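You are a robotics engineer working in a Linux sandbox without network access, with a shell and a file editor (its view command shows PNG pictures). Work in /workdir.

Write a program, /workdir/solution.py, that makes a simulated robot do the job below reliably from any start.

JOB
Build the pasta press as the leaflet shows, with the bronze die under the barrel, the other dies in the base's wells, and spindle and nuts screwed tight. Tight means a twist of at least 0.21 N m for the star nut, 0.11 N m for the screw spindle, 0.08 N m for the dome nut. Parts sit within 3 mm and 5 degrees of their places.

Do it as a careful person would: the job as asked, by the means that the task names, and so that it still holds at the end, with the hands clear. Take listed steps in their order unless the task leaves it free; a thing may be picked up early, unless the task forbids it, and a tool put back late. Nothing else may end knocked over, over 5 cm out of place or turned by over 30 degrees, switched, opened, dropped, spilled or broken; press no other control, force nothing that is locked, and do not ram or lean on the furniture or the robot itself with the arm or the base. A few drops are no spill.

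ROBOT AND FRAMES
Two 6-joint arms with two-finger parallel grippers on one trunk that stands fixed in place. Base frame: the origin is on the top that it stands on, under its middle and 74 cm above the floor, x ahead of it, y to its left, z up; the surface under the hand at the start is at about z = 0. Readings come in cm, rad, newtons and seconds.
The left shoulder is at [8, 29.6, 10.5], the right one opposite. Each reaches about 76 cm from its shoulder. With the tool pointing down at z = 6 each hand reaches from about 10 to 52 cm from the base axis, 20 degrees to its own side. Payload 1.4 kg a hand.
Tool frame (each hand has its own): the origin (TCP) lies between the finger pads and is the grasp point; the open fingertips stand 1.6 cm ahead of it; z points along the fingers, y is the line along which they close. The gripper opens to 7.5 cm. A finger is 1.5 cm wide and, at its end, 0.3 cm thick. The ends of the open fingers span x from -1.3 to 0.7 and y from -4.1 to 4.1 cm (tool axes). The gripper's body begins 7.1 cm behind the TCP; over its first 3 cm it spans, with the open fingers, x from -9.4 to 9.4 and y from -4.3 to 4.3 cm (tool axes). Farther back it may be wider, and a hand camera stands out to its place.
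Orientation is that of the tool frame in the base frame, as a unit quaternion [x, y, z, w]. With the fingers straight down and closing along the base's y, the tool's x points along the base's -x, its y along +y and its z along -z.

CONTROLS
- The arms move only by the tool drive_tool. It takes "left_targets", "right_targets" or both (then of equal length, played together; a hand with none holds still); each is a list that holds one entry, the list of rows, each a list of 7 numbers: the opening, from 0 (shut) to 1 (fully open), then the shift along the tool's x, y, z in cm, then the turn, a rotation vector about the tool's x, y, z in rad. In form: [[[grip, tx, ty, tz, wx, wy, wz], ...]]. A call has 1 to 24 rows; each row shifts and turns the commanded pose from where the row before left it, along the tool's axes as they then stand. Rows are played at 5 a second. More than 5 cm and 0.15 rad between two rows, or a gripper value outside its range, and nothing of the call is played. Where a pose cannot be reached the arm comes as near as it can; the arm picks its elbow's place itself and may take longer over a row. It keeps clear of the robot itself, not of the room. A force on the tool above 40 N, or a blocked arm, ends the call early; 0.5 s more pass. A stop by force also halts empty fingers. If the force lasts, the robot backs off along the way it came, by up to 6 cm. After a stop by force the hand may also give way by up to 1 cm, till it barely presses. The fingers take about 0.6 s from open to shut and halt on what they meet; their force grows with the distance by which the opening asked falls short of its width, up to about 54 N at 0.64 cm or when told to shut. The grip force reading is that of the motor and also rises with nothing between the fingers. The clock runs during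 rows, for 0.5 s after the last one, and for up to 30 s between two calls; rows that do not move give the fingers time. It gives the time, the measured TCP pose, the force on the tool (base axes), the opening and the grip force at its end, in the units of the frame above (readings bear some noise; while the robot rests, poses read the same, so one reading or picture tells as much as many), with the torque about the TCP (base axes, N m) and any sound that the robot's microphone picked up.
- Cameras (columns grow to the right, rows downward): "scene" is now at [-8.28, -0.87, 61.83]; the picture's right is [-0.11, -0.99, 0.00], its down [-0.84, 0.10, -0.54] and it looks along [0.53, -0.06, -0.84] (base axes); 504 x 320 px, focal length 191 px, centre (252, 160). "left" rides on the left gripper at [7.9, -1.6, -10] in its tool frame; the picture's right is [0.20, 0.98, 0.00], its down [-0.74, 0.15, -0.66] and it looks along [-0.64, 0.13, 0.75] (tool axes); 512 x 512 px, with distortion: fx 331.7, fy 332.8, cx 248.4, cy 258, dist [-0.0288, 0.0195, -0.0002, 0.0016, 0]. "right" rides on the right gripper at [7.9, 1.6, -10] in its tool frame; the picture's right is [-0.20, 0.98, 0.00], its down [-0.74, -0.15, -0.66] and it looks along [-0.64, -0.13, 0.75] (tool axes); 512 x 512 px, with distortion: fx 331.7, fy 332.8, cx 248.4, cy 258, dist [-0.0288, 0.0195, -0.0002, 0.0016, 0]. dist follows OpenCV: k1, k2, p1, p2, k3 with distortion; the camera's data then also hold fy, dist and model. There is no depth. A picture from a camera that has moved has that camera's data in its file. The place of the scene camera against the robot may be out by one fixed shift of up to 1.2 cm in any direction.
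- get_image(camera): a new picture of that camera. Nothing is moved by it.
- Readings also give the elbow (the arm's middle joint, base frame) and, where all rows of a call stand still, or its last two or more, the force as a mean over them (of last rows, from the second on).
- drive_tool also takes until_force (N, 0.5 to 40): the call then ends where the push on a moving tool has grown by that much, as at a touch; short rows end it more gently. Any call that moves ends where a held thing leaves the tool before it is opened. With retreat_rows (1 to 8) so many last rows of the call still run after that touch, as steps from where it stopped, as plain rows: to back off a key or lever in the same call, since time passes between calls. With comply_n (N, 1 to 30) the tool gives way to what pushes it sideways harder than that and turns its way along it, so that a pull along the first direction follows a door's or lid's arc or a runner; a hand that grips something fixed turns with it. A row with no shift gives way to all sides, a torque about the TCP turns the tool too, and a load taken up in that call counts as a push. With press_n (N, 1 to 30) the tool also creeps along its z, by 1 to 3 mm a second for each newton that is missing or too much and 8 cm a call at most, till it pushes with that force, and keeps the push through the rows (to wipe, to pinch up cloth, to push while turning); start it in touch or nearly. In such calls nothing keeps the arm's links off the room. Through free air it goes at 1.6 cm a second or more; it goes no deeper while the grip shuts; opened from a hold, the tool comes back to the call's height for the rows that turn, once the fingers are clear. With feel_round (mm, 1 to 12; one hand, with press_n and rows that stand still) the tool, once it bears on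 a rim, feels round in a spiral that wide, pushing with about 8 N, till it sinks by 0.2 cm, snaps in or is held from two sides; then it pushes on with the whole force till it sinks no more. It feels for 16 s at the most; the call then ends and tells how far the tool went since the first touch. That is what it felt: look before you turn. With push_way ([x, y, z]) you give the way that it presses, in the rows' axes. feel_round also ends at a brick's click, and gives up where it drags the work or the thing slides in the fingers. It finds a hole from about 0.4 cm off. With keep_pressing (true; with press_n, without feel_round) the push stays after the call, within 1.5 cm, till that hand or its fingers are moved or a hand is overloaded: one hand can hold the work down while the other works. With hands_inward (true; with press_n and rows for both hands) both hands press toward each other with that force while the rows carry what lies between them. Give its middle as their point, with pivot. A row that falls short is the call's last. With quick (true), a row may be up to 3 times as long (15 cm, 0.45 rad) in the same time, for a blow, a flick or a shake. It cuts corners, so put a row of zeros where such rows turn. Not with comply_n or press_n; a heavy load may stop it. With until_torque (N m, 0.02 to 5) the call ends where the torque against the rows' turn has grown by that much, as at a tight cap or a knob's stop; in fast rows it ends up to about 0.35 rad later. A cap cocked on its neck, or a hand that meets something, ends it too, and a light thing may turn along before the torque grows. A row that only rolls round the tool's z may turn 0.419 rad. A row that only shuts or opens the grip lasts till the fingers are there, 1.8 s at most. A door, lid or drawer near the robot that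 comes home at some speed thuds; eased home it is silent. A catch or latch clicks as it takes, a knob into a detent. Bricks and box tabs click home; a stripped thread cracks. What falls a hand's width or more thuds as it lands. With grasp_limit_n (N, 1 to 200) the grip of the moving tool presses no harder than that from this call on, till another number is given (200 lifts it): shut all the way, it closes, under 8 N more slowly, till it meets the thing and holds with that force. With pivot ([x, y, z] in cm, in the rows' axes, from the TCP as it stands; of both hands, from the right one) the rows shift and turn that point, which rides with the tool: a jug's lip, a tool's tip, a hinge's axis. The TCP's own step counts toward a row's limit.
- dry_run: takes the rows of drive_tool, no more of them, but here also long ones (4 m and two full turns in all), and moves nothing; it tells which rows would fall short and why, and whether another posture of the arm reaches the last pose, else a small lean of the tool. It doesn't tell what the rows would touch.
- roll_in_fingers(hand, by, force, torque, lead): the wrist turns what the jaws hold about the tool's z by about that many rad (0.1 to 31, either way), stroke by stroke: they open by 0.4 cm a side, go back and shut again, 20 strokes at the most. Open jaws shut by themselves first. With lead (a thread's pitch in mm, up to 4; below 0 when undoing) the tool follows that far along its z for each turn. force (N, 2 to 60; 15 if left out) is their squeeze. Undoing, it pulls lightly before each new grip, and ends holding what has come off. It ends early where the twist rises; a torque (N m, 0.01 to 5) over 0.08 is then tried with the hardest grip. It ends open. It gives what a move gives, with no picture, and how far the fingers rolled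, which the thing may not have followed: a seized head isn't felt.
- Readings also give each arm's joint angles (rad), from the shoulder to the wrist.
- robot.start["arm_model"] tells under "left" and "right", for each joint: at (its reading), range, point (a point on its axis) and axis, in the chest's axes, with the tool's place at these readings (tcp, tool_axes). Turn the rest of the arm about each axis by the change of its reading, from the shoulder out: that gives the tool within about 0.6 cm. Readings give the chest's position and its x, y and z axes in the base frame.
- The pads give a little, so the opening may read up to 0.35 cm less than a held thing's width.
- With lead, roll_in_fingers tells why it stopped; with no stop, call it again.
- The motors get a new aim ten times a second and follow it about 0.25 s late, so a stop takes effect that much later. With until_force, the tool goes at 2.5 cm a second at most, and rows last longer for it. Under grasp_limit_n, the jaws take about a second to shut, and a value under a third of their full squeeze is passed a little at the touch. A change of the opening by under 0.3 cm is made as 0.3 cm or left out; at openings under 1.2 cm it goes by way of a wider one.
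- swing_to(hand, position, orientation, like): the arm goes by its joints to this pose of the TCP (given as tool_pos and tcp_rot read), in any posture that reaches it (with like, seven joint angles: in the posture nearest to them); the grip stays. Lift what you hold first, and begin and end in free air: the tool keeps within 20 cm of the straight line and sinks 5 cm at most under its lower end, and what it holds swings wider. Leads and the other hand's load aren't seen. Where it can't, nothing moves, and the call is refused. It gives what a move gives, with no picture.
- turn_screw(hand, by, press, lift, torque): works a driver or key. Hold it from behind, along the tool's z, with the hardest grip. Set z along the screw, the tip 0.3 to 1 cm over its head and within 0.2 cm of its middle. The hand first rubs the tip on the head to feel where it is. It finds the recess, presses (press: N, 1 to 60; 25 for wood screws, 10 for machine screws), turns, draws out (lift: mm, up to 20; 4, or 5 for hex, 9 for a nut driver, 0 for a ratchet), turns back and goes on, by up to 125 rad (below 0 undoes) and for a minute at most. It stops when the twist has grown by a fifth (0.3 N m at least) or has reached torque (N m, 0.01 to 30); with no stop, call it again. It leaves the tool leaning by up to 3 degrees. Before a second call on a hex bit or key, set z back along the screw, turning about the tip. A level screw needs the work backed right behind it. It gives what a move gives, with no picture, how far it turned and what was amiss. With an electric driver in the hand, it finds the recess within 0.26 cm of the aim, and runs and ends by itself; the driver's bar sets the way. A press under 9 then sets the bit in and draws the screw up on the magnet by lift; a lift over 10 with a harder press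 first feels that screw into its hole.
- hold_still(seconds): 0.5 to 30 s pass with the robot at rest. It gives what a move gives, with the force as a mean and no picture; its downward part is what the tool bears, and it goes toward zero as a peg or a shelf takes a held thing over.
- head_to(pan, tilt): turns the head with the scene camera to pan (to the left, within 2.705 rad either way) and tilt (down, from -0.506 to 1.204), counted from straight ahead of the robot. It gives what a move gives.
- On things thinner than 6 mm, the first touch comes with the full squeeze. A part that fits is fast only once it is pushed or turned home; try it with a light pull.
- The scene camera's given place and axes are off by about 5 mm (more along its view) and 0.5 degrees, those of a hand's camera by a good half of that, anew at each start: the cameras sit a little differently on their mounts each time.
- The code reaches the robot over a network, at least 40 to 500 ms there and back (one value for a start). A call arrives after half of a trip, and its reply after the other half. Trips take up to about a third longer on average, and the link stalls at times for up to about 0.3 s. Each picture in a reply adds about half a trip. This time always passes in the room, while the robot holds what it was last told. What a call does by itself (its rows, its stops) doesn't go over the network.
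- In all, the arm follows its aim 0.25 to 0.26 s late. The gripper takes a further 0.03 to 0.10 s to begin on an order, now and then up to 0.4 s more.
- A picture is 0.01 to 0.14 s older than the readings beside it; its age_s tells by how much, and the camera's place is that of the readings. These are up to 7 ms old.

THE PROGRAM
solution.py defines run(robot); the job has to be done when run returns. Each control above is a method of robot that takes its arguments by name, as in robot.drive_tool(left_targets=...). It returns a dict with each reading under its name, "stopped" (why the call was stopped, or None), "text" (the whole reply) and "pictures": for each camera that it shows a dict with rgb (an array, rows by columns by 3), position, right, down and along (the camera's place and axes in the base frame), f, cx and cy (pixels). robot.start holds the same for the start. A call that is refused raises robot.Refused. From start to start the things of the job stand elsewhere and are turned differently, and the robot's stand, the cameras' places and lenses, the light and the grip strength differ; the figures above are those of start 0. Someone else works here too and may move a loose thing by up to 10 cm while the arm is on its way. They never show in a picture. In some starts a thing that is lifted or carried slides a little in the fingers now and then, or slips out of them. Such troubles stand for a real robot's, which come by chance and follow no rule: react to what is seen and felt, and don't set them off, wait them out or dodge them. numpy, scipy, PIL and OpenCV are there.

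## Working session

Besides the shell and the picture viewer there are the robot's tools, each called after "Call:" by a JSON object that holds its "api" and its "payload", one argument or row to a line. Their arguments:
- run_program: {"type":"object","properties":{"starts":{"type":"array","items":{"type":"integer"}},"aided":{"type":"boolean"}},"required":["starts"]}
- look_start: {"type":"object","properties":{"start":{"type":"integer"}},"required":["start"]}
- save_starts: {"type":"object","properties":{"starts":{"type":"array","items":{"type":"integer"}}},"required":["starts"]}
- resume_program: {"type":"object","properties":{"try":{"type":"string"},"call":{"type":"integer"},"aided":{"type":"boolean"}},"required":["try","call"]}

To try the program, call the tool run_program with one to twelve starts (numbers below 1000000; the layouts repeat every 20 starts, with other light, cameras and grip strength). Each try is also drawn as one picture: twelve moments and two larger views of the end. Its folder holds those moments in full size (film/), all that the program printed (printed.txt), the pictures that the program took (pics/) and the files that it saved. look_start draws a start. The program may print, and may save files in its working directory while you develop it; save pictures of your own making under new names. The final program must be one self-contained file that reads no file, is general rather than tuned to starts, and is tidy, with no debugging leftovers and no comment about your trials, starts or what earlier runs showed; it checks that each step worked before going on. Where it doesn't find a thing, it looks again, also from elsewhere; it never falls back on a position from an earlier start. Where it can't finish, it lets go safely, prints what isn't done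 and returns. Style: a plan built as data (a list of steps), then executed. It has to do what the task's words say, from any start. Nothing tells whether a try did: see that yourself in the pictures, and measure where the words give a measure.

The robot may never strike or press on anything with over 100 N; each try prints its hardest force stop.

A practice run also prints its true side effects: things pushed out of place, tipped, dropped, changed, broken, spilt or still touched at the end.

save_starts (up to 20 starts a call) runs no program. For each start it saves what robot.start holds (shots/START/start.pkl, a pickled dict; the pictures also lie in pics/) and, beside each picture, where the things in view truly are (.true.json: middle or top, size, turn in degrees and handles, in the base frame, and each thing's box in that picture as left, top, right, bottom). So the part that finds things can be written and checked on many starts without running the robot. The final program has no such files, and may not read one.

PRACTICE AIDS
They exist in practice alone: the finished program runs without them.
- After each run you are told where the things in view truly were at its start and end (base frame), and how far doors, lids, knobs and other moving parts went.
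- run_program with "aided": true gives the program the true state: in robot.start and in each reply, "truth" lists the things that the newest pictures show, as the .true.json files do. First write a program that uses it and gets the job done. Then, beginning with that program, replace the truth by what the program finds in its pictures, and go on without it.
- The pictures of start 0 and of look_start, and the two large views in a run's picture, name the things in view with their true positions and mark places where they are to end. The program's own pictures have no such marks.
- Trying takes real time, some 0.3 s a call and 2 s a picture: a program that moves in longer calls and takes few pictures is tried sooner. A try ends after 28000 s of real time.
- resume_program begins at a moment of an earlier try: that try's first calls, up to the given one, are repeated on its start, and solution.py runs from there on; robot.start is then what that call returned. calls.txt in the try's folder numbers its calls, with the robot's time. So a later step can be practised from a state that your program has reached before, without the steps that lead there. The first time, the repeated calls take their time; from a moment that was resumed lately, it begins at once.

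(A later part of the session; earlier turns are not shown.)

```bash
cd /workdir; cat src/30_vision.py; cat tmp/ov.py
```

```text
# ---------------------------------------------------------------- fitting edges to pictures

LINEAR = ((np.arange(256) / 255) ** 2.2).astype(np.float32)


def camera_pose(picture):
    axes = np.column_stack([picture['right'], picture['down'], picture['along']])
    return pose(Rotation.from_matrix(axes).as_matrix(), picture['position'])


class View:
    """A picture, and the frame of the camera that took it."""

    def __init__(self, picture, camera):
        self.camera, self.pose = camera, camera.pose
        self.rgb = np.asarray(picture['rgb'], np.uint8)
        self.light = cv2.GaussianBlur(LINEAR[self.rgb], (0, 0), 0.7)
        self.focal = np.array([picture['f'], picture.get('fy', picture['f'])])
        self.centre = np.array([picture['cx'], picture['cy']]) - 0.5
        self.distortion = np.array(picture.get('dist', np.zeros(5)))
        self._map_edges()

    def _map_edges(self):
        """Thin edges as doubled-angle vectors, blurred to three widths."""
        smooth = cv2.GaussianBlur(self.rgb.astype(np.float32), (0, 0), 1.0)
        gx, gy = cv2.Sobel(smooth, -1, 1, 0, scale=1 / 8), cv2.Sobel(smooth, -1, 0, 1, scale=1 / 8)
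        a, b = (gx * gx - gy * gy).sum(2), 2 * (gx * gy).sum(2)
        size, angle = np.sqrt(np.hypot(a, b)), np.arctan2(b, a)
        v, u = np.indices(size.shape, np.float32)
        du, dv = np.cos(angle / 2), np.sin(angle / 2)
        ridge = np.all([size >= cv2.remap(size, u + s * du, v + s * dv, cv2.INTER_LINEAR) for s in BOTH], 0)
        self.grain = 2.0 * float(np.median(size)) + 1.5
        weight = ridge * size ** 2 / (size ** 2 + self.grain ** 2)
        vectors = np.dstack([weight * np.cos(angle), weight * np.sin(angle)]).astype(np.float32)
        self.maps = {blur: cv2.GaussianBlur(vectors, (0, 0), blur) * (2.5 * blur) for blur in (1, 2, 4)}

    @property
    def eye(self):
        return self.pose[:3, 3]

    def project(self, points):
        local = apply(inv(self.pose), points)
        depth = np.maximum(local[..., 2], 0.5)
        x, y = np.clip(local[..., 0] / depth, -3, 3), np.clip(local[..., 1] / depth, -3, 3)
        k1, k2, p1, p2, _ = self.distortion
        r2 = x * x + y * y
        grow = 1 + k1 * r2 + k2 * r2 * r2
        bent = np.stack([x * grow + 2 * p1 * x * y + p2 * (r2 + 2 * x * x),
                         y * grow + 2 * p2 * x * y + p1 * (r2 + 2 * y * y)], -1)
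        return np.where(local[..., 2:] > 0.5, bent * self.focal + self.centre, -999)

    def covers(self, pixels):
        return ((pixels > 3) & (pixels < np.array(self.rgb.shape[1::-1]) - 4)).all(-1)

    def read(self, image, pixels):
        """The values of one of this view's images at pixels; zero outside it."""
        u, v = np.moveaxis(np.clip(pixels + 0.5, 0, np.array(image.shape[1::-1]) - 1).astype(int), -1, 0)
        return image[v, u] * self.covers(pixels)[..., None]

    def tints(self, points):
        """The square root of the light at those of the points that lie in the picture."""
        pixels = self.project(points)
        return np.sqrt(self.read(self.light, pixels[self.covers(pixels)]) + 1e-4)

    def flow(self, points, pivot):
        """How the points' pixels move (n x 2 x 6) under a small shift and turn about pivot."""
        local = apply(inv(self.pose), points)
        J = np.zeros((len(points), 2, 3))
        J[:, 0, 0], J[:, 1, 1] = self.focal[:, None] / local[:, 2]
        J[:, :, 2] = -local[:, :2] * self.focal / local[:, 2:] ** 2
        J = J @ self.pose[:3, :3].T
        return np.concatenate([J, -J @ skew(points - pivot)], 2)

    def crossings(self, pixels, normals, reach):
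        """Offsets and weights of the edges that cross each normal.

        Edges are placed in linear light, where the lens's blur does not shift them.
        """
        offsets = np.arange(-reach - 0.5, reach + 0.75, 0.5)
        along = normals[:, None, ::-1] * [-1, 1]
        profile = 0
        for side in (-1.5, 0, 1.5):
            at = (pixels[:, None] + offsets[:, None] * normals[:, None] + side * along).astype(np.float32)
            profile = profile + cv2.remap(self.light, at, None, cv2.INTER_CUBIC, borderMode=cv2.BORDER_REPLICATE) / 3
        change = norm(profile[:, 2:] - profile[:, :-2])
        a, b, c = change[:, :-2], change[:, 1:-1], change[:, 2:]
        peak = (b > a) & (b >= c)
        contrast = 116 * b / (profile[:, 2:-2].mean(2).clip(0) + 0.01) ** 0.55
        weight = peak * contrast ** 2 / (contrast ** 2 + self.grain ** 2)
        weight *= 0.35 + 0.65 * contrast / (contrast.max(1, keepdims=True) + 1e-6)
        return offsets[2:-2] + 0.25 * peak * (a - c) / np.minimum(a - 2 * b + c, -1e-9), weight


def outline(shape, eye, step):
    """Points and tangents, about step apart, on those edges of a shape that an eye sees."""
    found = []  # points, tangents, and the ways in which the points must border on air

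    def circle(s, radius, z, outward, up):
        n = ring(int(np.clip(2 * np.pi * radius / step, 10, 72)))
        found.append((n * radius + [s.x, s.y, z], np.cross([0, 0, 1], n), n * outward + [0, 0, up]))

    def line(p, q, air):
        way = np.subtract(q, p)
        count = int(np.clip(norm(way) / step, 1, 50))
        found.append((p + (np.arange(count)[:, None] + 0.5) / count * way,
                      np.tile(way / norm(way), (count, 1)), np.tile(air, (count, 1))))

    for s in shape:
        if s.form == 'line':
            line(s[1:4], s[4:7], [0, 0, 0])
        elif s.form == 'box':
            for k in BOTH:
                for z, up in ((s.z0, 1), (s.z1, -1)):
                    line([s.x - s.a, s.y + k * s.b, z], [s.x + s.a, s.y + k * s.b, z], [0, k, up])
                    line([s.x + k * s.a, s.y - s.b, z], [s.x + k * s.a, s.y + s.b, z], [k, 0, up])
                for m in BOTH:
                    line([s.x + k * s.a, s.y + m * s.b, s.z0], [s.x + k * s.a, s.y + m * s.b, s.z1], [k, m, 0])
        elif s.form == 'tube':
            for z, up in ((s.z0, 1), (s.z1, -1)):
                circle(s, s.a, z, 1, up)
                if s.b:
                    circle(s, s.b, z, -1, up)
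            x, y = eye[:2] - [s.x, s.y]
            for k in BOTH:
                n = rz(np.arctan2(y, x) + k * np.arccos(min(1, s.a / np.hypot(x, y))))[:, 0]
                line(n * s.a + [s.x, s.y, s.z0], n * s.a + [s.x, s.y, s.z1], n)
        elif s.form == 'mark':
            circle(s, s.a, s.z1, 0, 1)
        elif s.form == 'torus':
            n = ring(int(np.clip(2 * np.pi * s.a / step, 16, 60)))
            core, along = n * (s.a + s.b) / 2 + [s.x, s.y, (s.z0 + s.z1) / 2], np.cross([0, 0, 1], n)
            side = np.cross(along, eye - core)
            side /= norm(side)[:, None]
            found.extend((core + k * side * (s.a - s.b) / 2, along, k * side) for k in BOTH)
        elif s.form == 'dome':
            middle = np.array([s.x, s.y, s.z1 - s.a])
            u = np.cross(eye - middle, [0, 0, 1])
            v = np.cross(u, eye - middle)
            u, v = u / norm(u), v / norm(v)
            angle = np.linspace(0.3, np.pi - 0.3, 16)[:, None]
            n = np.cos(angle) * u + np.sin(angle) * v
            found.append((middle + s.a * n, np.cos(angle) * v - np.sin(angle) * u, n))
    points, tangents, air = (np.concatenate(column) for column in zip(*found))
    keep = np.ones(len(points), bool)
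    for s in shape:
        if s.form in ('box', 'tube'):
            keep &= (distance(s, points + 0.04 * air) >= 0) & ~hides(s, points, eye)
    return points[keep], tangents[keep]


Fit = namedtuple('Fit', 'z information share count')
NO_FIT = Fit(None, None, 0.0, 0)


def pooled(fits):
    """The share and the number of the edge points in several fits."""
    count = sum(fit.count for fit in fits)
    return sum(fit.share * fit.count for fit in fits) / max(count, 1), count


class Match:
    """The fit of a shape to a view. The shape may move from pose T by spread @ z about pivot,
    with z a priori standard normal; hidden(points) tells what other things cover."""

    def __init__(self, view, shape, T, spread, pivot, hidden):
        self.view, self.shape, self.T, self.spread, self.pivot, self.hidden = view, shape, T, spread, pivot, hidden

    def edges(self, z):
        """Points, pixels and pixel normals of the visible edges."""
        view, T = self.view, nudge(self.T, self.spread @ z, self.pivot)
        range_ = norm(view.eye - self.pivot)
        points, tangents = outline(self.shape, apply(inv(T), view.eye), 4 * range_ / view.focal[0])
        points = apply(T, points)
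        pixels = view.project(points)
        along = view.project(points + 0.01 * tangents @ T[:3, :3].T) - pixels
        keep = view.covers(pixels) & (norm(along) > 0.002 * view.focal[0] / range_)
        if keep.any():
            keep[keep] = ~self.hidden(points[keep])
        return points[keep], pixels[keep], along[keep, ::-1] * [-1, 1] / norm(along[keep])[:, None]

    def search(self):
        """A few good values of z, by random trials that narrow down."""
        size = self.spread.shape[1]
        points, pixels, normals = self.edges(np.zeros(size))
        if len(points) < 8:
            return []
        random = np.random.default_rng(1)
        some = random.permutation(len(points))[:160]
        flow = self.view.flow(points[some], self.pivot) @ self.spread
        values, axes = np.linalg.eigh(np.einsum('nik,nil->kl', flow, flow) / len(some))
        widths = np.sqrt(np.maximum(values, 1e-9))
        if widths.max() < 1.3:
            return [np.zeros(size)]
        pixels, flow = pixels[some].astype(np.float32), flow.reshape(-1, size).astype(np.float32)
        nx, ny = normals[some].T.astype(np.float32)
        doubled = np.column_stack([nx * nx - ny * ny, 2 * nx * ny])
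        trials = 1.3 * random.standard_normal((int(np.clip(12 * np.prod(np.maximum(widths / 4, 1)), 200, 9000)), size))
        trials[0] = 0
        for blur, keep, jitter in ((4, 30, 4), (4, 24, 3), (2, 16, 2), (2, 12, 1.5), (1, 8, 1), (1, 6, 0.6), (1, 3, 0)):
            at = pixels + (trials.astype(np.float32) @ flow.T).reshape(len(trials), -1, 2)
            agreement = (cv2.remap(self.view.maps[blur], at, None, cv2.INTER_LINEAR) * doubled).sum(2)
            order = np.argsort(0.004 * (trials ** 2).sum(1) - np.minimum(agreement, 0.8).mean(1))
            moves, best = trials @ axes * widths, []
            while len(order) and len(best) < keep:
                best.append(order[0])
                order = order[norm(moves[order] - moves[order[0]]) > 1.5 * blur + 1]
            trials = trials[best]
            if jitter:
                steps = random.standard_normal((len(best), 24, size)) * np.minimum(jitter / widths, 0.6) @ axes.T
                steps[:, 0] = 0
                trials = (trials[:, None] + steps).reshape(-1, size)
        return list(trials)

    def refine(self, z, rounds=((1.6, 1.2, 1.0), (1.0, 0.8, 0.7), (0.7, 0.7, 0.7))):
        """The fit to a fraction of a pixel, with the share of the edge points that met an edge."""
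        for widths in rounds:
            points, pixels, normals = self.edges(z)
            if len(points) < 8:
                return NO_FIT
            flow = self.view.flow(points, self.pivot + self.spread[:3] @ z)
            J = np.einsum('ni,nij->nj', normals, flow) @ self.spread
            offsets, weights = self.view.crossings(pixels, normals, 4)
            step = np.zeros(len(z))
            for width in widths:
                votes = weights * np.exp(-0.5 * ((offsets - (J @ step)[:, None]) / width) ** 2)
                total = votes.sum(1)
                trust = total / (total + 0.15) / 1.2 ** 2
                information = (J.T * trust) @ J + np.eye(len(z))
                step = np.linalg.solve(information, J.T @ (trust * (votes * offsets).sum(1) / (total + 1e-9)) - z)
            z = z + step
        return Fit(z, information, float(np.minimum(total / 0.6, 1).mean()), len(points))

    def best(self):
        def merit(fit):
            return fit.share * fit.count / (fit.count + 10) - 0.004 * fit.z @ fit.z if fit.count else -1
        fits = [self.refine(z, ((1.6, 1.2, 1.0, 0.8),)) for z in self.search()]
        fit = max(fits, key=merit, default=NO_FIT)
        return self.refine(fit.z, ((1.0, 0.8, 0.7), (0.7, 0.7, 0.7))) if fit.count else NO_FIT


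CELL = 2.0  # the table is searched in squares of this size


def table_round(view, cells, reach):
    """Those cells that have bare table round them, and its tint there."""
    tints = view.tints(cells)
    ratio = tints / tints[np.argsort(tints[:, 2])[len(tints) // 2:]].mean(0)
    bare = (ratio.min(1) > 0.5) & (np.ptp(ratio, axis=1) < 0.15)
    weights = np.exp(-cdist(cells, cells, 'sqeuclidean') / reach ** 2)
    keep = weights @ bare > 0.25 * weights.sum(1)
    weights = weights[keep] * bare
    return cells[keep], weights @ tints / weights.sum(1)[:, None]


def sightings(view, kind, shape, cells, step):
    """Where colour and edges speak for a thing on these cells, the best first: each pose, and a cost for its colour."""
    cells, table = table_round(view, cells, min(kind.radius, 10) + 3)
    offsets = np.arange((step - CELL) / 2, CELL / 2, step)
    spots = (cells @ [1, 1j, 0] + (offsets[:, None] + 1j * offsets).reshape(-1, 1)).ravel()
    if not len(spots):
        return
    table, away = np.tile(table, (len(offsets) ** 2, 1)), spots - view.eye @ [1, 1j, 0]
    eye = np.array([-np.median(np.abs(away)), 0, view.eye[2]])
    blur = min(view.maps, key=lambda blur: abs(blur - 0.8 * step * view.focal[0] / norm(eye)))

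    def pixels(points, which):
        level = spots[which, None] + (away / np.abs(away))[which, None] * (points @ [1, 1j, 0])
        return view.project(np.dstack(np.broadcast_arrays(level.real, level.imag, points[:, 2])))

    found = []
    half_turn = 1.1 if kind.lines else np.pi / max(kind.fold, 1)  # the leaflet faces its reader
    for yaw in np.arange(-half_turn, half_turn, 1.2 * step / kind.radius) if kind.fold else [0.0]:
        turn = rz(yaw)
        tint = np.sqrt(np.median(view.read(view.light, pixels(kind.core @ turn.T, slice(None))), 1)) / table
        cost = 3 * np.maximum(norm(tint - TINTS[kind.colour]) - 0.1, 0) ** 2
        which = np.flatnonzero(cost < 0.3)
        points, tangents = outline(shape, eye @ turn, kind.radius / 20)
        some = np.linspace(0, len(points) - 1, min(len(points), 90)).astype(int)
        at = pixels(points[some] @ turn.T, which)
        along = (pixels((points + 0.01 * tangents)[some] @ turn.T, which) - at) @ [1, 1j] + 1e-9
        agreement = -(view.read(view.maps[blur], at) @ [1, -1j] * (along / np.abs(along)) ** 2).real
        found.append(np.column_stack([np.minimum(agreement, 0.8).mean(1) - cost[which], cost[which],
                                      spots[which].real, spots[which].imag, yaw + np.angle(away[which]), tint[which]]))
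    found = np.concatenate(found)
    while len(found):
        score, cost, x, y, yaw, *tint = found[np.argmax(found[:, 0])]
        log('        sight', kind.colour, score, cost, x, y, yaw, np.array(tint))  # DEBUG
        yield upright(x, y, 0, yaw), cost
        found = found[(norm(found[:, 2:4] - [x, y]) > 2 + step) | (np.cos(kind.fold * (found[:, 4] - yaw)) < 0) & (kind.fold == 1)]
from looks import *
a=sys.argv; cols=int(a[3]) if len(a)>3 else 3; size=int(a[4]) if len(a)>4 else 512
sheet([tile(n,*x,size=size) for n,x in views(a[1],eval(a[2])).items()],cols)
```

```bash
cd /workdir/tmp; python3 ov.py 029_start149 "[6,22,24,26,40,47]" 3 512
```

```text
(no output)
```

View /workdir/tmp/m0.png

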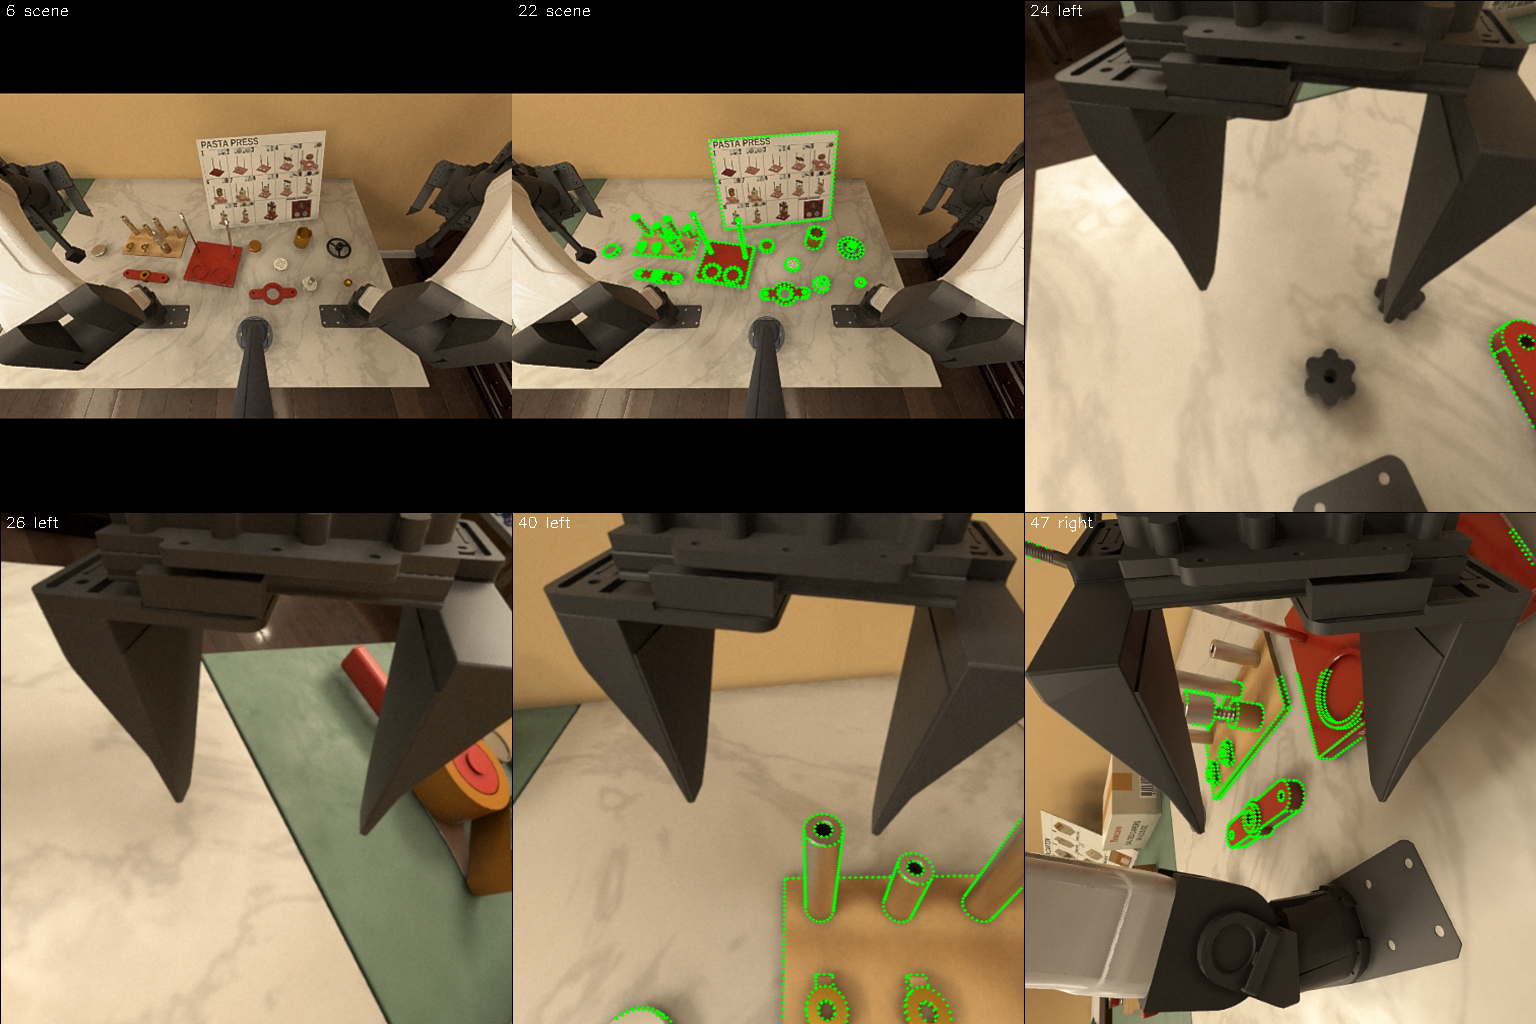

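```bash
cd /workdir; cat dev/oracle.py; cat tmp/ev.sh; cat tmp/ev.txt | cut -c1-260 | head -80
```

```text
"""kinematic stand-in with perfect vision: runs the whole logic offline. usage: oracle.py "[layouts]" [events] """
import sys,pickle,copy,time,traceback; sys.path.insert(0,'/workdir/dev')
import press
from press import *
np.set_printoptions(precision=2,suppress=True,linewidth=170)
class Obj:
    def __init__(s,name,T): s.name,s.T,s.kind,s.thread,s.home=name,T,KINDS[name],None,T
class Oracle:
    class Refused(Exception): pass
    def __init__(s,n,events={}):
        s.start=pickle.load(open(f'/workdir/shots/{n}/start.pkl','rb')); s.t=0; s.n=0; s.pics=0; s.events=dict(events); s.slow=0
        s.objs=[Obj(k,T) for k,T in pickle.load(open(f'/workdir/dev/layouts/full{n}.pkl','rb'))]
        s.objs+=[Obj(k,s.the('rack').T@shift(*p)) for k,*p in RACK]
        s.T={h:pose(Rotation.from_quat(s.start[h+'_tcp_rot']).as_matrix(),s.start[h+'_tool_pos']) for h in SIDES}; s.w={h:7.5 for h in SIDES}
        s.q={h:joints_for(SIDES[h],s.T[h]) for h in SIDES}; s.held={h:None for h in SIDES}; s.tq={h:0 for h in SIDES}
        s.wall=upright(yaw=np.radians(40))@shift(80) if n in(0,11) else shift(90); s.hits={}; s.travelling=False; s.k=-1; s.gaze=None
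    def the(s,name): return next(o for o in s.objs if o.name==name)
    def arm(s,h): return s.job.world.arms[h=='right']
    def seat(s): st=PLAN[s.k]; return s.the(st.onto).T@shift(*st.seat)
    def reply(s,stopped=None):
        r={'stopped':stopped,'t':s.t}; s.n+=1; s.t+=.3
        for h in SIDES:
            T=chain(SIDES[h],s.q[h])[0]
            r[h+'_tcp_rot']=Rotation.from_matrix(T[:3,:3]).as_quat(); r[h+'_tool_pos']=T[:3,3]; r[h+'_grip_width']=s.w[h]
            r[h+'_force']=[0,0,0]; r[h+'_wrist_torque']=[0,0,.1+s.tq[h]]
        return r
    def drop(s,h,aside=0):
        o=s.held[h][0]; s.held[h]=None; s.tq[h]=0; st=PLAN[s.k]; M=inv(s.seat())@o.T
        if o.thread is not None: return
        if norm(M[:2,3])<.5 and M[2,3]<st.entry+.2: o.T=s.seat()@upright(z=st.short*(st.pitch>0),yaw=yaw_of(M))
        elif norm((o.T-o.home)[:2,3])<1 and not aside: o.T=o.home
        else:
            ob=Obstacles([(p.T,x) for p in s.objs if p is not o for x in p.kind.shape if x.form!='mark']+[(np.eye(4),x) for x in STAND]); p=o.T[:2,3]; rng=np.random.default_rng(0); r=0
            while ob.gaps(np.array([[*p,.5,o.kind.radius]])).min()<(2 if aside else 0): r+=.2; p=o.T[:2,3]+rng.normal(0,r,2)
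            o.T=upright(*p,0,yaw_of(o.T))
    def step(s,h,width):
        arm=s.arm(h); q=joints_for(SIDES[h],s.T[h]); lag,droop=friction(SIDES[h],q); q=q+droop; s.q[h]=np.clip(s.q[h],q-lag,q+lag)
        T=arm.chain(s.q[h])[0]
        if s.held[h] and width>s.held[h][2]: s.drop(h)
        if not s.held[h] and width==0:
            pad=(T@PAD)[:3,3]
            for o in s.objs:
                l=apply(inv(o.T),pad)
                if o.kind.grips and abs(l[2]-(hold_for(o.kind,40,o.kind.grips[0])@PAD)[2,3])<.6 and (g:=[g for g in o.kind.grips+o.kind.spare for k in BOTH if norm(l[:2]-np.array(g[1:3])*k)<.7]) and s.w[h]>g[0].width-.2: s.held[h]=[o,inv(T)@o.T,g[0].width]; break
        s.w[h]=width
        if s.held[h]:
            o,rel,wd=s.held[h]; s.w[h]=wd-.05; st=PLAN[s.k]; M=inv(s.seat())@T@rel; z=M[2,3]
            if o.thread is not None:
                o.thread+=np.angle(np.exp(1j*(yaw_of(T@rel)-yaw_of(o.T))))*st.pitch/2/np.pi; z=max(o.thread,0); s.tq[h]=max(-o.thread,0)/st.pitch*2*np.pi*1.7; o.tq=max(getattr(o,'tq',0),s.tq[h]); s.slow+=.2
            elif norm(M[:2,3])<.5 and z<st.short*(st.pitch>0):
                z=st.short*(st.pitch>0); o.thread=z if st.pitch else None
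            if z!=M[2,3]:
                T=shift(z=z-M[2,3])@T; q=arm.solve(T); s.q[h]=s.q[h] if q is None else q
            o.T=T@rel
        if s.travelling:
            o=s.held[h] and s.held[h][0]; placed=[(p.name,p.T,x) for p in s.objs if p is not o for x in p.kind.shape if x.form!='mark']+[('wall',s.wall,box(20,200,0,200))]
            g=arm.body(s.q[h],s.w[h]).gaps(Obstacles([p[1:] for p in placed])); k=np.argmin(g)
            if g[k]<-.15: key=(s.k,h,placed[k-1][0] if k else 'table'); s.hits[key]=min(s.hits.get(key,0),round(float(g[k]),1))
    def drive_tool(s,**k):
        for h in SIDES:
            rows=k.get(h+'_targets',[[]])[0]; assert len(rows)<=24; t0=s.tq[h]; f=3 if k.get('quick') else 1
            for row in rows:
                assert norm(np.array(row[1:4]))<=5*f and norm(np.array(row[4:]))<=.15*f and 0<=row[0]<=1
                s.T[h]=s.T[h]@pose(Rotation.from_rotvec(row[4:]).as_matrix(),row[1:4]); s.t+=.2; s.step(h,row[0]*7.5); stop=None
                if s.tq[h]-t0>k.get('until_torque',9): stop='torque'
                ev=s.events.get(s.k)
                if s.held[h] and ev and ev[0]=='drop':
                    s.events[s.k]=('drop',ev[1]-1)
                    if ev[1]<=0: s.drop(h,1); s.w[h]=0; del s.events[s.k]; stop='the held thing left the tool'
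                if stop: s.T[h]=chain(SIDES[h],s.q[h])[0]; s.t+=.5; return s.reply(stop)
        s.t+=.5; return s.reply()
    def swing_to(s,hand,position,orientation,like):
        s.T[hand]=pose(Rotation.from_quat(orientation).as_matrix(),position); s.t+=1; return s.reply()
    def head_to(s,pan,tilt): s.gaze=(pan,tilt); return s.reply()
    def get_image(s,camera):
        p=dict(s.start['pictures'][camera]); T=camera_pose(p); s.pics+=1; s.n+=1; s.t+=.3
        if camera=='scene': p0,t0=s.start['head pan, tilt']; T=pose(rz(s.gaze[0])@ry(s.gaze[1]-t0)@rz(-p0)@T[:3,:3],T[:3,3])
        else: T=chain(SIDES[camera],s.q[camera])[0]@s.arm(camera).lens
        p['right'],p['down'],p['along'],p['position']=T[:3].T
        return {'pictures':{camera:p}}
O=[None]
def observe(w,views,thing,suspect=False):
    if all(len(Match(view,thing.kind.lines or thing.kind.shape,thing.pose,np.zeros((6,1)),thing.middle,w.cover(view.eye,[thing])).edges(np.zeros(1))[0])<(12 if view.camera is w.head else 20) for view in views): return None
    o=min((o for o in O[0].objs if o.name==thing.name),key=lambda o:norm((o.T-thing.pose)[:3,3]))
    if norm((o.T-thing.pose)[:3,3])>1.5: return .1
    T=o.T if thing.kind.fold else o.T@upright(yaw=yaw_of(inv(o.T)@thing.pose))
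    thing.relative=T if thing.parent is None else inv(thing.parent.pose)@T
    return .85
def options(w,view,thing,cells):
    for o in O[0].objs:
        if o.name==thing.name and o.T[2,3]<.2 and norm(cells-o.T[:3,3]).min()<1.5: yield .9,o.name,o.T
View._map_edges=lambda s:None; World.observe=World.examine=observe; World.options=options; World.trial=lambda *a:Trial(None,None,NO_FIT)
_travel=World.travel; _rise=Arm.rise; _init=Job.__init__; _do=Job.do; _hover=Fitter.hover
def watched(f):
    def g(*a,**k):
        O[0].travelling=True
        try: return f(*a,**k)
        finally: O[0].travelling=False
    return g
World.travel=watched(_travel); Arm.rise=watched(_rise)
def init(j,robot): _init(j,robot); robot.job=j
def do(j,step): O[0].k+=1; return _do(j,step)
def hover(j,thing,grasp):
    s=O[0]; ev=s.events.get(s.k)
    if ev and ev[0]=='move':
        del s.events[s.k]; name=ev[1] or thing.root.name; o=min((o for o in s.objs if o.name==name),key=lambda o:norm((o.T-thing.pose)[:3,3])); rng=np.random.default_rng(s.k)
        group=[p for p in s.objs if p is o or p.T[2,3]>.5 and name in('rack','base') and norm((p.T-o.T)[:2,3])<11]
        ob=Obstacles([(p.T,x) for p in s.objs if p not in group for x in p.kind.shape if x.form!='mark']+[(np.eye(4),x) for x in STAND])
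        for _ in range(200):
            d=shift(*(rz(rng.uniform(0,7))[:,0]*rng.uniform(4,10)))
            if ob.gaps(np.insert(apply(d@o.T,o.kind.skin),3,0,1)).min()>2.5: break
        else: d=np.eye(4)
        for p in group: p.T=d@p.T; p.home=d@p.home
    return _hover(j,thing,grasp)
Job.__init__=init; Job.do=do; Fitter.hover=hover
if __name__=='__main__':
  for n in eval(sys.argv[1]):
    s=O[0]=Oracle(n,eval(sys.argv[2]) if len(sys.argv)>2 else {}); f=open(f'/workdir/tmp/w/oracle{n}.txt','w'); notes=[]; t0=time.process_time()
    def log(*a):
        print(s.n,f'{s.t:.0f} cpu {time.process_time()-t0:.0f}',*a,file=f,flush=True)
        if a[0] in('TROUBLE','no watcher'): notes.append(f'{s.k}: {a[-1]}')
        if a[0]=='grasp' and (a[4] or a[2]>4): notes.append(f'{s.k}: {"staged" if a[4] else ""} {a[2]:.1f}')
        if a[0]=='stroke': notes.append(f'{a[1][0]}{a[3]:.0f}')
        if a[0]=='search': notes.append('s')
    press.log=log; press.print=lambda *a:notes.append(' '.join(map(str,a))[:70]) if 'Stopped' in a[0] or 'clear' in a[0] else None
    try: run(s)
    except Exception: notes.append(traceback.format_exc()[-700:])
    print(n,f'sim {s.t:.0f} (gripped {s.slow:.0f}) calls {s.n} pics {s.pics} cpu {time.process_time()-t0:.0f}',notes,s.hits,[round(o.tq,2) for o in s.objs if hasattr(o,'tq')],flush=True)
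cd /workdir
nice -n 19 python3 dev/oracle.py "[1,4,12]" "{0:('drop',12),2:('drop',14),4:('drop',25),6:('drop',25),8:('drop',3),10:('drop',25),11:('drop',20),13:('drop',20),16:('drop',25),17:('drop',10)}"
nice -n 19 python3 dev/oracle.py "[5,7,14]" "{0:('move',None),2:('move',None),4:('move',None),5:('move','base'),7:('move',None),9:('move','base'),10:('move',None),13:('move',None),15:('move','base'),17:('move',None)}"
nice -n 19 python3 dev/oracle.py "[0,2,8,10,11,13,15,16,18,19]"
1 sim 912 (gripped 0) calls 374 pics 124 cpu 72 ['0: the left arm the held thing left the tool', '2: the left arm the held thing left the tool', '3: staged 0.6', '4: the left arm the held thing left the tool', 's', 's', 's', 's', 's', 's', 's', 's', 's', 's', 
4 sim 910 (gripped 0) calls 475 pics 157 cpu 65 ['0: the left arm the held thing left the tool', '2: the left arm the held thing left the tool', '3: staged 0.4', '4: the left arm the held thing left the tool', '5:  5.3', '6: the left arm the held thing left th
12 sim 904 (gripped 0) calls 385 pics 129 cpu 103 ['s', '0: the right arm the held thing left the tool', '2: the left arm the held thing left the tool', '2: staged 0.5', '3: staged 0.8', '4: the left arm the held thing left the tool', 's', 's', 's', 's', 's', 
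5 sim 1275 (gripped 88) calls 622 pics 193 cpu 79 ['0: the white die is not where it should be', '2: the rack is not where it should be', '4: the die plate is not where it should be', '5:  5.2', '5: the base is not where it should be', '5:  5.0', '7: the pisto
7 sim 1859 (gripped 205) calls 900 pics 238 cpu 79 ['0: the white die is not where it should be', '0: no watcher', '2: the short pillar is not where it should be', 's', '4: the die plate is not where it should be', '5:  4.9', '5: the base is not where it shoul
14 sim 1816 (gripped 203) calls 879 pics 237 cpu 85 ['0: the white die is not where it should be', '2: the short pillar is not where it should be', 's', '4: the die plate is not where it should be', '5:  4.9', '5: the base is not where it should be', '5:  5.3'
0 sim 1650 (gripped 206) calls 806 pics 205 cpu 63 ['5:  4.8', 'r114', 'r114', 'r114', 'r108'] {} [np.float64(0.38), np.float64(0.38), np.float64(0.32), np.float64(0.52)]
2 sim 1675 (gripped 204) calls 821 pics 211 cpu 61 ['5:  5.1', 'l108', '14: staged 1.8', 'l114', 'l114', 'l108'] {} [np.float64(0.38), np.float64(0.37), np.float64(0.33), np.float64(0.52)]
8 sim 1718 (gripped 202) calls 858 pics 219 cpu 80 ['s', 's', '3: staged 0.3', '5:  4.9', '10: staged 2.0', 'l108', 'l108', 'l102', 'l102'] {} [np.float64(0.37), np.float64(0.39), np.float64(0.37), np.float64(0.33)]
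10 sim 1695 (gripped 200) calls 835 pics 215 cpu 64 ['3: staged 0.3', '5:  5.3', 'l108', 'l120', 'l108', '16: staged 0.0', 'l108'] {} [np.float64(0.36), np.float64(0.36), np.float64(0.33), np.float64(0.35)]
11 sim 1618 (gripped 203) calls 802 pics 206 cpu 75 ['5:  4.9', 'r108', 'r120', 'r114', 'r108'] {} [np.float64(0.36), np.float64(0.38), np.float64(0.32), np.float64(0.52)]
13 sim 1741 (gripped 203) calls 855 pics 217 cpu 71 ['s', '3: staged 0.3', '5:  5.0', 'l108', '14: staged 1.6', 'l114', 'l114', 'l108'] {} [np.float64(0.37), np.float64(0.35), np.float64(0.33), np.float64(0.52)]
15 sim 1697 (gripped 205) calls 828 pics 215 cpu 70 ['3: staged 0.4', '5:  4.9', 'l108', '14: staged 0.9', 'l114', 'l114', 'l114'] {} [np.float64(0.37), np.float64(0.39), np.float64(0.35), np.float64(0.52)]
16 sim 1674 (gripped 200) calls 826 pics 211 cpu 64 ['3: staged 0.4', '5:  4.9', 'l108', 'l120', 'l108', 'l108'] {} [np.float64(0.36), np.float64(0.37), np.float64(0.32), np.float64(0.35)]
18 sim 1705 (gripped 204) calls 836 pics 214 cpu 75 ['s', '5:  4.9', 'l108', '14: staged 1.0', 'l108', 'l114', 'l102'] {} [np.float64(0.36), np.float64(0.4), np.float64(0.36), np.float64(0.52)]
19 sim 1646 (gripped 203) calls 816 pics 210 cpu 61 ['3: staged 0.5', '5:  5.0', 'r120', 'l120', 'l114', 'l108'] {} [np.float64(0.36), np.float64(0.32), np.float64(0.38), np.float64(0.52)]
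```

```bash
cd /workdir; cat src/40_belief.py; grep -n "" runs/029_start166/log.txt | grep -v "approach\|travel\|option\|sight" | awk -F: '{$1="";print}' | awk '$1>=225' | cut -c1-210 | head -150
```

```text
# ---------------------------------------------------------------- what the robot believes

class Belief:
    """The joint covariance of all errors. Each owner holds six of them and takes their corrections."""

    def __init__(self):
        self.covariance, self.owners = np.zeros((0, 0)), []

    def admit(self, owner):
        self.owners.append(owner)
        self.covariance = np.pad(self.covariance, (0, 6))
        return slice(len(self.covariance) - 6, len(self.covariance))

    def save(self):
        return self.covariance.copy(), [dict(vars(owner)) for owner in self.owners]

    def restore(self, saved):
        self.covariance = saved[0].copy()
        for owner, state in zip(self.owners, saved[1]):
            vars(owner).update(state)

    def loosen(self, slot, spread, keep=1.0):
        """Scales a slot's errors by keep and adds new ones, given as six deviations or a 6 x 6 factor."""
        spread = np.diag(spread) if np.ndim(spread) == 1 else spread
        self.covariance[slot] *= keep
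        self.covariance[:, slot] *= keep
        self.covariance[slot, slot] += spread @ spread.T

    def spread(self, jacobian, noise=0.0):
        """A 6 x k factor of the covariance of a move."""
        scale = np.array([1, 1, 1, 10, 10, 10])
        values, axes = np.linalg.eigh((jacobian @ self.covariance @ jacobian.T + noise) * scale * scale[:, None])
        real = values > 1e-8
        return axes[:, real] * np.sqrt(values[real]) / scale[:, None]

    def update(self, jacobian, spread, fit):
        gain = self.covariance @ jacobian.T @ np.linalg.pinv(spread).T
        self.covariance -= gain @ (np.eye(len(fit.z)) - np.linalg.inv(fit.information)) @ gain.T
        self.covariance = (self.covariance + self.covariance.T) / 2
        for owner, error in zip(self.owners, (gain @ fit.z).reshape(-1, 6)):
            owner.correct(error)


class Frame:
    """An uncertain pose, relative to a parent (a frame or an arm) or to the table."""

    def __init__(self, belief, parent, relative, spread):
        self.belief, self.slot = belief, belief.admit(self)
        self.put(parent, relative, spread)

    def put(self, parent, relative, spread):
        self.parent, self.relative = parent, relative
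        self.belief.loosen(self.slot, spread, keep=0.0)

    def loosen(self, spread):
        self.belief.loosen(self.slot, spread)

    @property
    def pose(self):
        return self.relative if self.parent is None else self.parent.pose @ self.relative

    def jacobian(self, point):
        """How a point that rides with this frame moves with all errors."""
        J = np.zeros((6, len(self.belief.covariance))) if self.parent is None else self.parent.jacobian(point)
        J[:, self.slot] += lever(self.pose, point)
        return J

    def correct(self, error):
        self.relative = self.relative @ pose(Rotation.from_rotvec(error[3:]).as_matrix(), error[:3])


class Offsets:
    """Uncertain errors of an arm's six joint readings."""

    def __init__(self, belief, spread):
        self.values, self.slot = np.zeros(6), belief.admit(self)
        belief.loosen(self.slot, spread)

    def correct(self, error):
        self.values = self.values + error


class Thing(Frame):
    def __init__(self, belief, name):
        self.name, self.lost, self.mounted = name, True, False
        self.home = None    # the parent that it was taken from, and its pose there
        self.thread = None  # how far it still has to be screwed down, once its thread has taken
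        super().__init__(belief, None, np.eye(4), np.zeros(6))

    @property
    def kind(self):
        return KINDS[self.name]

    @property
    def middle(self):
        return apply(self.pose, [0, 0, self.kind.height / 2])

    @property
    def root(self):
        """The thing at the bottom of the pile that this one is in."""
        return self.parent.root if isinstance(self.parent, Thing) else self


def standing(kind, place, turn=0.1, height=0.02):
    """The spread of a thing that stands upright."""
    return np.diag([place, place, height, 0, 0, turn if kind.fold else 0])
  225  490.2 gripped 2.26 off [0.9 -0.7 0.1 mm 0.1 0.1 -0.1 deg]
  231  508.0    look left right base 0.83 d1.3; die plate 0.84 d1.3; crosshead 0.89 d1.3; bronze die 0.94 d1.4; long pillar 0.91 d1.1; leaflet 1.00 d1.4; washer 1.00 d0.7
  235  513.9    look left right base 0.81 d0.1; die plate 0.86 d0.1; crosshead 0.89 d0.2; bronze die 0.89 d0.4; long pillar 0.89 d0.2; leaflet 1.00 d0.2; washer 0.97 d0.1
  235  513.9 miss [-0.0 0.2 -0.2 mm -0.3 0.1 0.1 deg] sd [0.9 0.9 0.6 mm 0.5 0.5 0.9 deg]
  236  516.8 in -0.09
  238  516.8    look left right base 0.88 d0.1; die plate 0.83 d0.1; crosshead 0.86 d0.1; bronze die 0.80 d0.2; long pillar 0.93 d0.1; leaflet 1.00 d0.2; washer 0.95 d0.3
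  238  516.8 seen [0.4 0.0 -0.7 mm -0.3 0.5 0.2 deg]
  239  518.9 down [0.5 -0.1 -1.1 mm -0.2 0.1 0.2 deg]
  240  520.1     truth washer [37.6  4.6 20.9] -> [37.6  4.6 20. ] tilt 0
  243  521.9    look left right base 0.81 d0.5; die plate 0.83 d0.5; crosshead 0.88 d0.5; bronze die 0.86 d0.5; long pillar 0.94 d0.5; leaflet 1.00 d0.4; washer 0.89 d1.1
  243  521.9 check [ 0.01 -0.07  0.  ]
  243  521.9 TRUE washer [-0.14 -6.26 19.8 ] tilt 0 wanted [ 0.  -6.2 19.8]
  243  521.9 SAVED 12 real 1413 cpu 85
  243  521.9 STEP 12 washer
  243  521.9 grasp left 2.44 35 False
  245  528.5    look left rack 0.70 d0.4; spindle 0.77 d0.4; washer 0.86 d0.6
  248  531.6    look left rack 0.80 d0.6; spindle 0.72 d0.6; washer 0.86 d0.5
  250  535.3 gripped 2.26 off [1.3 0.7 -0.7 mm -0.3 0.2 -0.0 deg]
  255  545.3    look left right rack 0.82 d0.6; base 0.84 d0.8; die plate 0.83 d0.8; crosshead 0.89 d0.8; long pillar 0.96 d0.8; leaflet 0.99 d0.6; washer 0.99 d0.4
  259  551.0    look left right rack 0.82 d0.2; base 0.86 d0.1; die plate 0.86 d0.1; crosshead 0.89 d0.1; long pillar 0.94 d0.1; leaflet 0.99 d0.1; washer 0.96 d0.1
  259  551.0 miss [-0.2 0.2 -0.0 mm 0.2 0.0 0.0 deg] sd [1.1 0.7 0.5 mm 0.5 0.5 0.9 deg]
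  260  554.0 in 0.48
  261  559.0 wiggled -0.01
  263  559.0    look left right rack 0.82 d0.2; base 0.90 d0.1; die plate 0.89 d0.1; crosshead 0.89 d0.1; long pillar 0.96 d0.1; leaflet 1.00 d0.2; washer 0.96 d0.1
  263  559.0 seen [0.6 -0.2 -0.4 mm 0.5 0.4 0.1 deg]
  264  561.3 down [0.2 0.5 0.0 mm 0.1 0.1 -0.2 deg]
  265  562.5     truth washer [36.  16.9 20.9] -> [36. 17. 20.] tilt 0
  268  564.3    look left right rack 0.83 d0.4; base 0.84 d0.4; die plate 0.86 d0.4; crosshead 0.90 d0.4; long pillar 0.97 d0.4; leaflet 0.99 d0.3; washer 0.89 d0.7
  268  564.3 check [0.04 0.02 0.  ]
  268  564.3 TRUE washer [-0.    6.24 19.8 ] tilt 0 wanted [-0.   6.2 19.8]
  268  564.3 SAVED 13 real 1561 cpu 89
  268  564.3 STEP 13 star nut
  268  564.3 grasp left 0.97 35 False
  270  570.9    look left star nut 0.88 d1.4
  273  573.7    look left star nut 0.86 d0.5
  276  579.8 gripped 2.77 off [-0.6 0.4 -0.0 mm -0.2 -0.4 -0.1 deg]
  284  602.4    look left right base 0.83 d1.5; die plate 0.98 d1.5; crosshead 0.87 d1.4; washer 0.73 d1.6; long pillar 0.95 d1.4; leaflet 0.99 d1.2; star nut 0.89 d1.3
  287  605.9    look left right die plate 0.92 d0.4; crosshead 0.86 d0.4; washer 0.76 d0.4; long pillar 0.95 d0.4; leaflet 0.97 d0.4; star nut 0.91 d0.4
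  287  605.9 miss [0.3 0.5 -0.6 mm 0.6 0.3 0.1 deg] sd [0.3 0.3 0.2 mm 0.3 0.3 0.5 deg]
  288  609.0 in 0.78
  289  614.1 wiggled 0.77
  291  614.1    look left right die plate 0.93 d0.2; crosshead 0.86 d0.2; washer 0.73 d0.3; long pillar 0.92 d0.2; leaflet 0.99 d0.2; star nut 0.89 d0.2
  291  614.1 seen [-0.1 -1.0 7.6 mm -1.5 -0.7 0.3 deg]
  292  616.7 lifted 0.74
  294  616.7    look left right die plate 0.92 d0.3; crosshead 0.87 d0.3; washer 0.77 d0.4; long pillar 0.93 d0.3; leaflet 1.00 d0.3; star nut 0.91 d0.1
  297  620.0    look left right die plate 0.94 d0.6; crosshead 0.85 d0.6; washer 0.69 d0.5; long pillar 0.91 d0.8; leaflet 0.98 d0.6; star nut 0.90 d0.3
  297  620.0 miss [-0.0 0.7 -1.1 mm 0.2 -0.0 0.5 deg] sd [0.3 0.2 0.2 mm 0.3 0.3 0.4 deg]
  298  622.9 in 0.75
  299  627.9 wiggled 0.76
  301  627.9    look left right die plate 0.96 d0.4; crosshead 0.87 d0.4; washer 0.71 d0.4; long pillar 0.93 d0.5; leaflet 0.97 d0.4; star nut 0.90 d0.3
  301  627.9 seen [1.6 -3.1 7.6 mm -2.0 -0.6 0.2 deg]
  302  630.5 lifted 0.65
  304  630.5    look left right die plate 0.95 d0.3; crosshead 0.86 d0.3; washer 0.71 d0.3; long pillar 0.95 d0.3; leaflet 0.99 d0.3; star nut 0.90 d0.1
  307  633.8    look left right die plate 0.94 d0.5; crosshead 0.86 d0.5; washer 0.73 d0.5; long pillar 0.95 d0.5; leaflet 0.97 d0.5; star nut 0.91 d0.2
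  307  633.8 miss [-0.3 0.6 -1.2 mm 0.2 -0.1 0.1 deg] sd [0.3 0.2 0.2 mm 0.3 0.3 0.4 deg]
  308  636.9 in 0.74
  309  641.9 wiggled 0.76
  311  641.9    look left right die plate 0.92 d0.2; crosshead 0.86 d0.2; washer 0.74 d0.2; long pillar 0.93 d0.2; leaflet 0.98 d0.2; star nut 0.89 d0.3
  311  641.9 seen [1.8 -2.1 7.4 mm -1.5 -0.4 0.1 deg]
  312  644.4 lifted 0.89
  314  644.4    look left right base 0.78 d0.5; die plate 0.92 d0.5; crosshead 0.87 d0.5; washer 0.70 d0.5; long pillar 0.93 d0.5; leaflet 1.00 d0.5; star nut 0.91 d0.5
  317  647.8    look left right die plate 0.92 d0.4; crosshead 0.87 d0.4; washer 0.74 d0.4; long pillar 0.96 d0.4; leaflet 1.00 d0.4; star nut 0.90 d0.2
  317  647.8 miss [0.1 0.4 -0.5 mm 0.5 0.3 0.1 deg] sd [0.3 0.2 0.2 mm 0.3 0.3 0.4 deg]
  318  650.8 in 0.73
  319  655.8 wiggled 0.75
  321  655.8    look left right die plate 0.91 d0.3; crosshead 0.86 d0.3; washer 0.75 d0.3; long pillar 0.95 d0.3; leaflet 0.96 d0.3; star nut 0.90 d0.2
  321  655.8 seen [-0.1 -0.9 7.4 mm -1.4 -0.5 -0.2 deg]
  322  658.3 lifted 0.81
  324  658.3    look left right base 0.80 d0.2; die plate 0.95 d0.2; crosshead 0.86 d0.2; washer 0.72 d0.2; long pillar 0.93 d0.2; leaflet 0.99 d0.2; star nut 0.91 d0.2
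  327  661.9    look left right die plate 0.95 d0.5; crosshead 0.85 d0.5; washer 0.74 d0.5; long pillar 0.93 d0.5; leaflet 0.96 d0.5; star nut 0.91 d0.3
  327  661.9 miss [0.4 -0.2 -0.2 mm 0.0 -0.1 -0.1 deg] sd [0.3 0.2 0.2 mm 0.3 0.3 0.4 deg]
  328  664.7 in 0.73
  329  669.7 wiggled 0.72
  331  669.7    look left right die plate 0.94 d0.3; crosshead 0.87 d0.3; washer 0.69 d0.3; long pillar 0.92 d0.3; leaflet 0.97 d0.3; star nut 0.90 d0.2
  331  669.7 seen [0.7 -1.9 7.5 mm -1.6 -0.4 -0.1 deg]
  332  672.2 lifted 0.75
  334  672.2    look left right die plate 0.94 d0.2; crosshead 0.87 d0.2; washer 0.74 d0.2; long pillar 0.95 d0.3; leaflet 1.00 d0.2; star nut 0.91 d0.2
  339  680.2    look left right die plate 0.92 d0.7; crosshead 0.86 d0.6; washer 0.74 d0.6; long pillar 0.93 d0.6; leaflet 1.00 d0.7; star nut 0.91 d0.3
  339  680.2 miss [0.3 0.3 0.8 mm 0.2 0.1 0.1 deg] sd [0.3 0.2 0.2 mm 0.3 0.3 0.4 deg]
  340  683.2 in 0.70
  341  688.2 wiggled 0.70
  343  688.2    look left right die plate 0.97 d0.4; crosshead 0.86 d0.4; washer 0.73 d0.4; long pillar 0.92 d0.4; leaflet 0.97 d0.4; star nut 0.91 d0.4
  343  688.2 seen [2.1 -1.0 7.3 mm -2.1 -0.5 0.0 deg]
  344  690.6 lifted 0.71
  346  690.6    look left right die plate 0.93 d0.3; crosshead 0.88 d0.3; washer 0.76 d0.3; long pillar 0.91 d0.3; leaflet 1.00 d0.3; star nut 0.90 d0.2
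  351  698.8    look left right die plate 0.91 d0.6; crosshead 0.86 d0.6; washer 0.71 d0.6; long pillar 0.92 d0.6; leaflet 0.95 d0.6; star nut 0.88 d0.4
  351  698.8 miss [-0.4 0.3 -2.4 mm 0.5 0.4 -0.1 deg] sd [0.3 0.2 0.2 mm 0.3 0.3 0.4 deg]
  352  701.4 in 0.73
  353  706.5 wiggled 0.75
  355  706.5    look left right die plate 0.93 d0.8; crosshead 0.87 d0.8; washer 0.68 d0.8; long pillar 0.95 d0.8; leaflet 0.96 d0.8; star nut 0.89 d0.4
  355  706.5 seen [-0.5 -2.7 7.5 mm -1.5 -0.2 0.0 deg]
  356  708.6 lifted 0.92
  356  708.6 TROUBLE the star nut does not go in
  356  708.6 SAVED 13 real 2235 cpu 106
  362  723.9    look scene rack 0.89 d0.4; base 0.82 d0.4; die plate 0.76 d0.4; crosshead 0.82 d0.4; wheel 0.87 d0.4; barrel 0.94 d0.4; piston 0.85 d0.4; white die 0.97 d0.4; steel die 0.98 d0.4; bronze die 0.9
  368  738.4    look left right base 0.79 d0.8; die plate 0.97 d0.7; crosshead 0.92 d0.7; washer 0.84 d0.7; long pillar 0.95 d0.7; leaflet 1.00 d0.8; star nut 0.91 d3.5
  372  744.2    look left right base 0.70 d0.5; die plate 0.96 d0.5; crosshead 0.92 d0.5; washer 0.88 d0.5; long pillar 0.93 d0.5; leaflet 0.97 d0.5; star nut 0.89 d0.3
  372  744.2 miss [-0.4 -0.6 -0.3 mm 0.1 0.1 0.1 deg] sd [0.3 0.2 0.2 mm 0.3 0.3 0.4 deg]
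  373  747.1 in 0.22
  375  747.1    look left right base 0.63 d0.2; die plate 0.93 d0.2; crosshead 0.92 d0.2; washer 0.84 d0.2; long pillar 0.96 d0.2; leaflet 0.98 d0.3; star nut 0.86 d0.6
  375  747.1 seen [0.2 -0.1 2.1 mm 0.4 0.5 0.2 deg]
  376  749.2 down [0.1 -0.1 0.3 mm 0.0 -0.1 -0.6 deg]
  380  753.7    look left right base 0.64 d0.8; die plate 0.87 d0.8; crosshead 0.94 d0.8; bronze die 0.93 d0.7; washer 0.84 d0.8; long pillar 0.97 d0.8; leaflet 1.00 d0.7; star nut 0.87 d0.9
  380  753.7 started [0.02 0.69 0.  ]
  380  753.7 stroke left 40.00 114.27
  385  770.6    look left die plate 0.85 d0.7; crosshead 0.88 d0.7; washer 0.78 d0.7; long pillar 0.99 d0.7; leaflet 1.00 d0.7
  388  777.3    turned 0 False 112.45 0.68 0.17
  391  784.4    turned 1 False 112.10 0.64 0.13
  394  791.8    turned 2 False 112.62 0.60 0.15
  397  798.9    turned 3 False 111.77 0.56 0.13
  400  806.0    turned 4 False 111.60 0.52 0.17
  403  812.6    turned 5 False 112.09 0.49 0.13
  404  812.6    look left crosshead 0.79 d1.1; washer 0.69 d1.1; leaflet 1.00 d1.0
  407  819.8    turned 6 False 113.56 0.45 0.16
  410  826.6    turned 7 False 111.71 0.41 0.13
  413  833.6    turned 8 False 112.96 0.37 0.12
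  416  840.9    turned 9 False 111.82 0.33 0.18
  419  848.0    turned 10 False 111.63 0.29 0.15
  422  855.2    turned 11 False 112.73 0.25 0.14
  423  855.2    look left crosshead 0.81 d1.2; washer 0.67 d1.2; leaflet 1.00 d1.1
  426  863.0    turned 12 False 111.96 0.21 0.18
  429  870.1    turned 13 False 111.83 0.17 0.17
  432  877.2    turned 14 False 111.61 0.13 0.12
  435  883.8    turned 15 False 112.00 0.10 0.18
  438  892.6    turned 16 False 112.63 0.06 0.16
  441  902.0    turned 17 False 112.48 0.02 0.16
  442  902.0    look left crosshead 0.79 d1.0; washer 0.69 d1.0; leaflet 1.00 d0.9
  445  911.7    turned 18 False 112.83 -0.02 0.17
  448  921.0    turned 19 False 112.88 -0.06 0.14
  451  932.1    turned 20 False 113.27 -0.10 0.40
  454  938.5 STOPPED stopped in row 4 (left hand)  the torque grew by the amount asked; the commanded pose is now the measured one
  454  938.5    turned 21 True 10.45 -0.14 -0.08
  455  939.5    more -0.02 -0.12 0.15
  456  940.5    more 0.30 0.45 0.15
  457  941.5    more 0.92 0.54 0.15
  461  946.1    look left crosshead 0.87 d0.5; washer 0.79 d0.5; long pillar 0.95 d0.5; leaflet 0.98 d0.5; star nut 0.88 d0.5
  461  946.1 check [ 0.02 -0.05  0.  ] -0.14
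  461  946.1 TRUE star nut [-21.07  34.55   0.  ] tilt 0 wanted [ 0.  -6.2 20.2]
  461  946.1 SAVED 14 real 3747 cpu 115
  461  946.1 STEP 14 star nut
```

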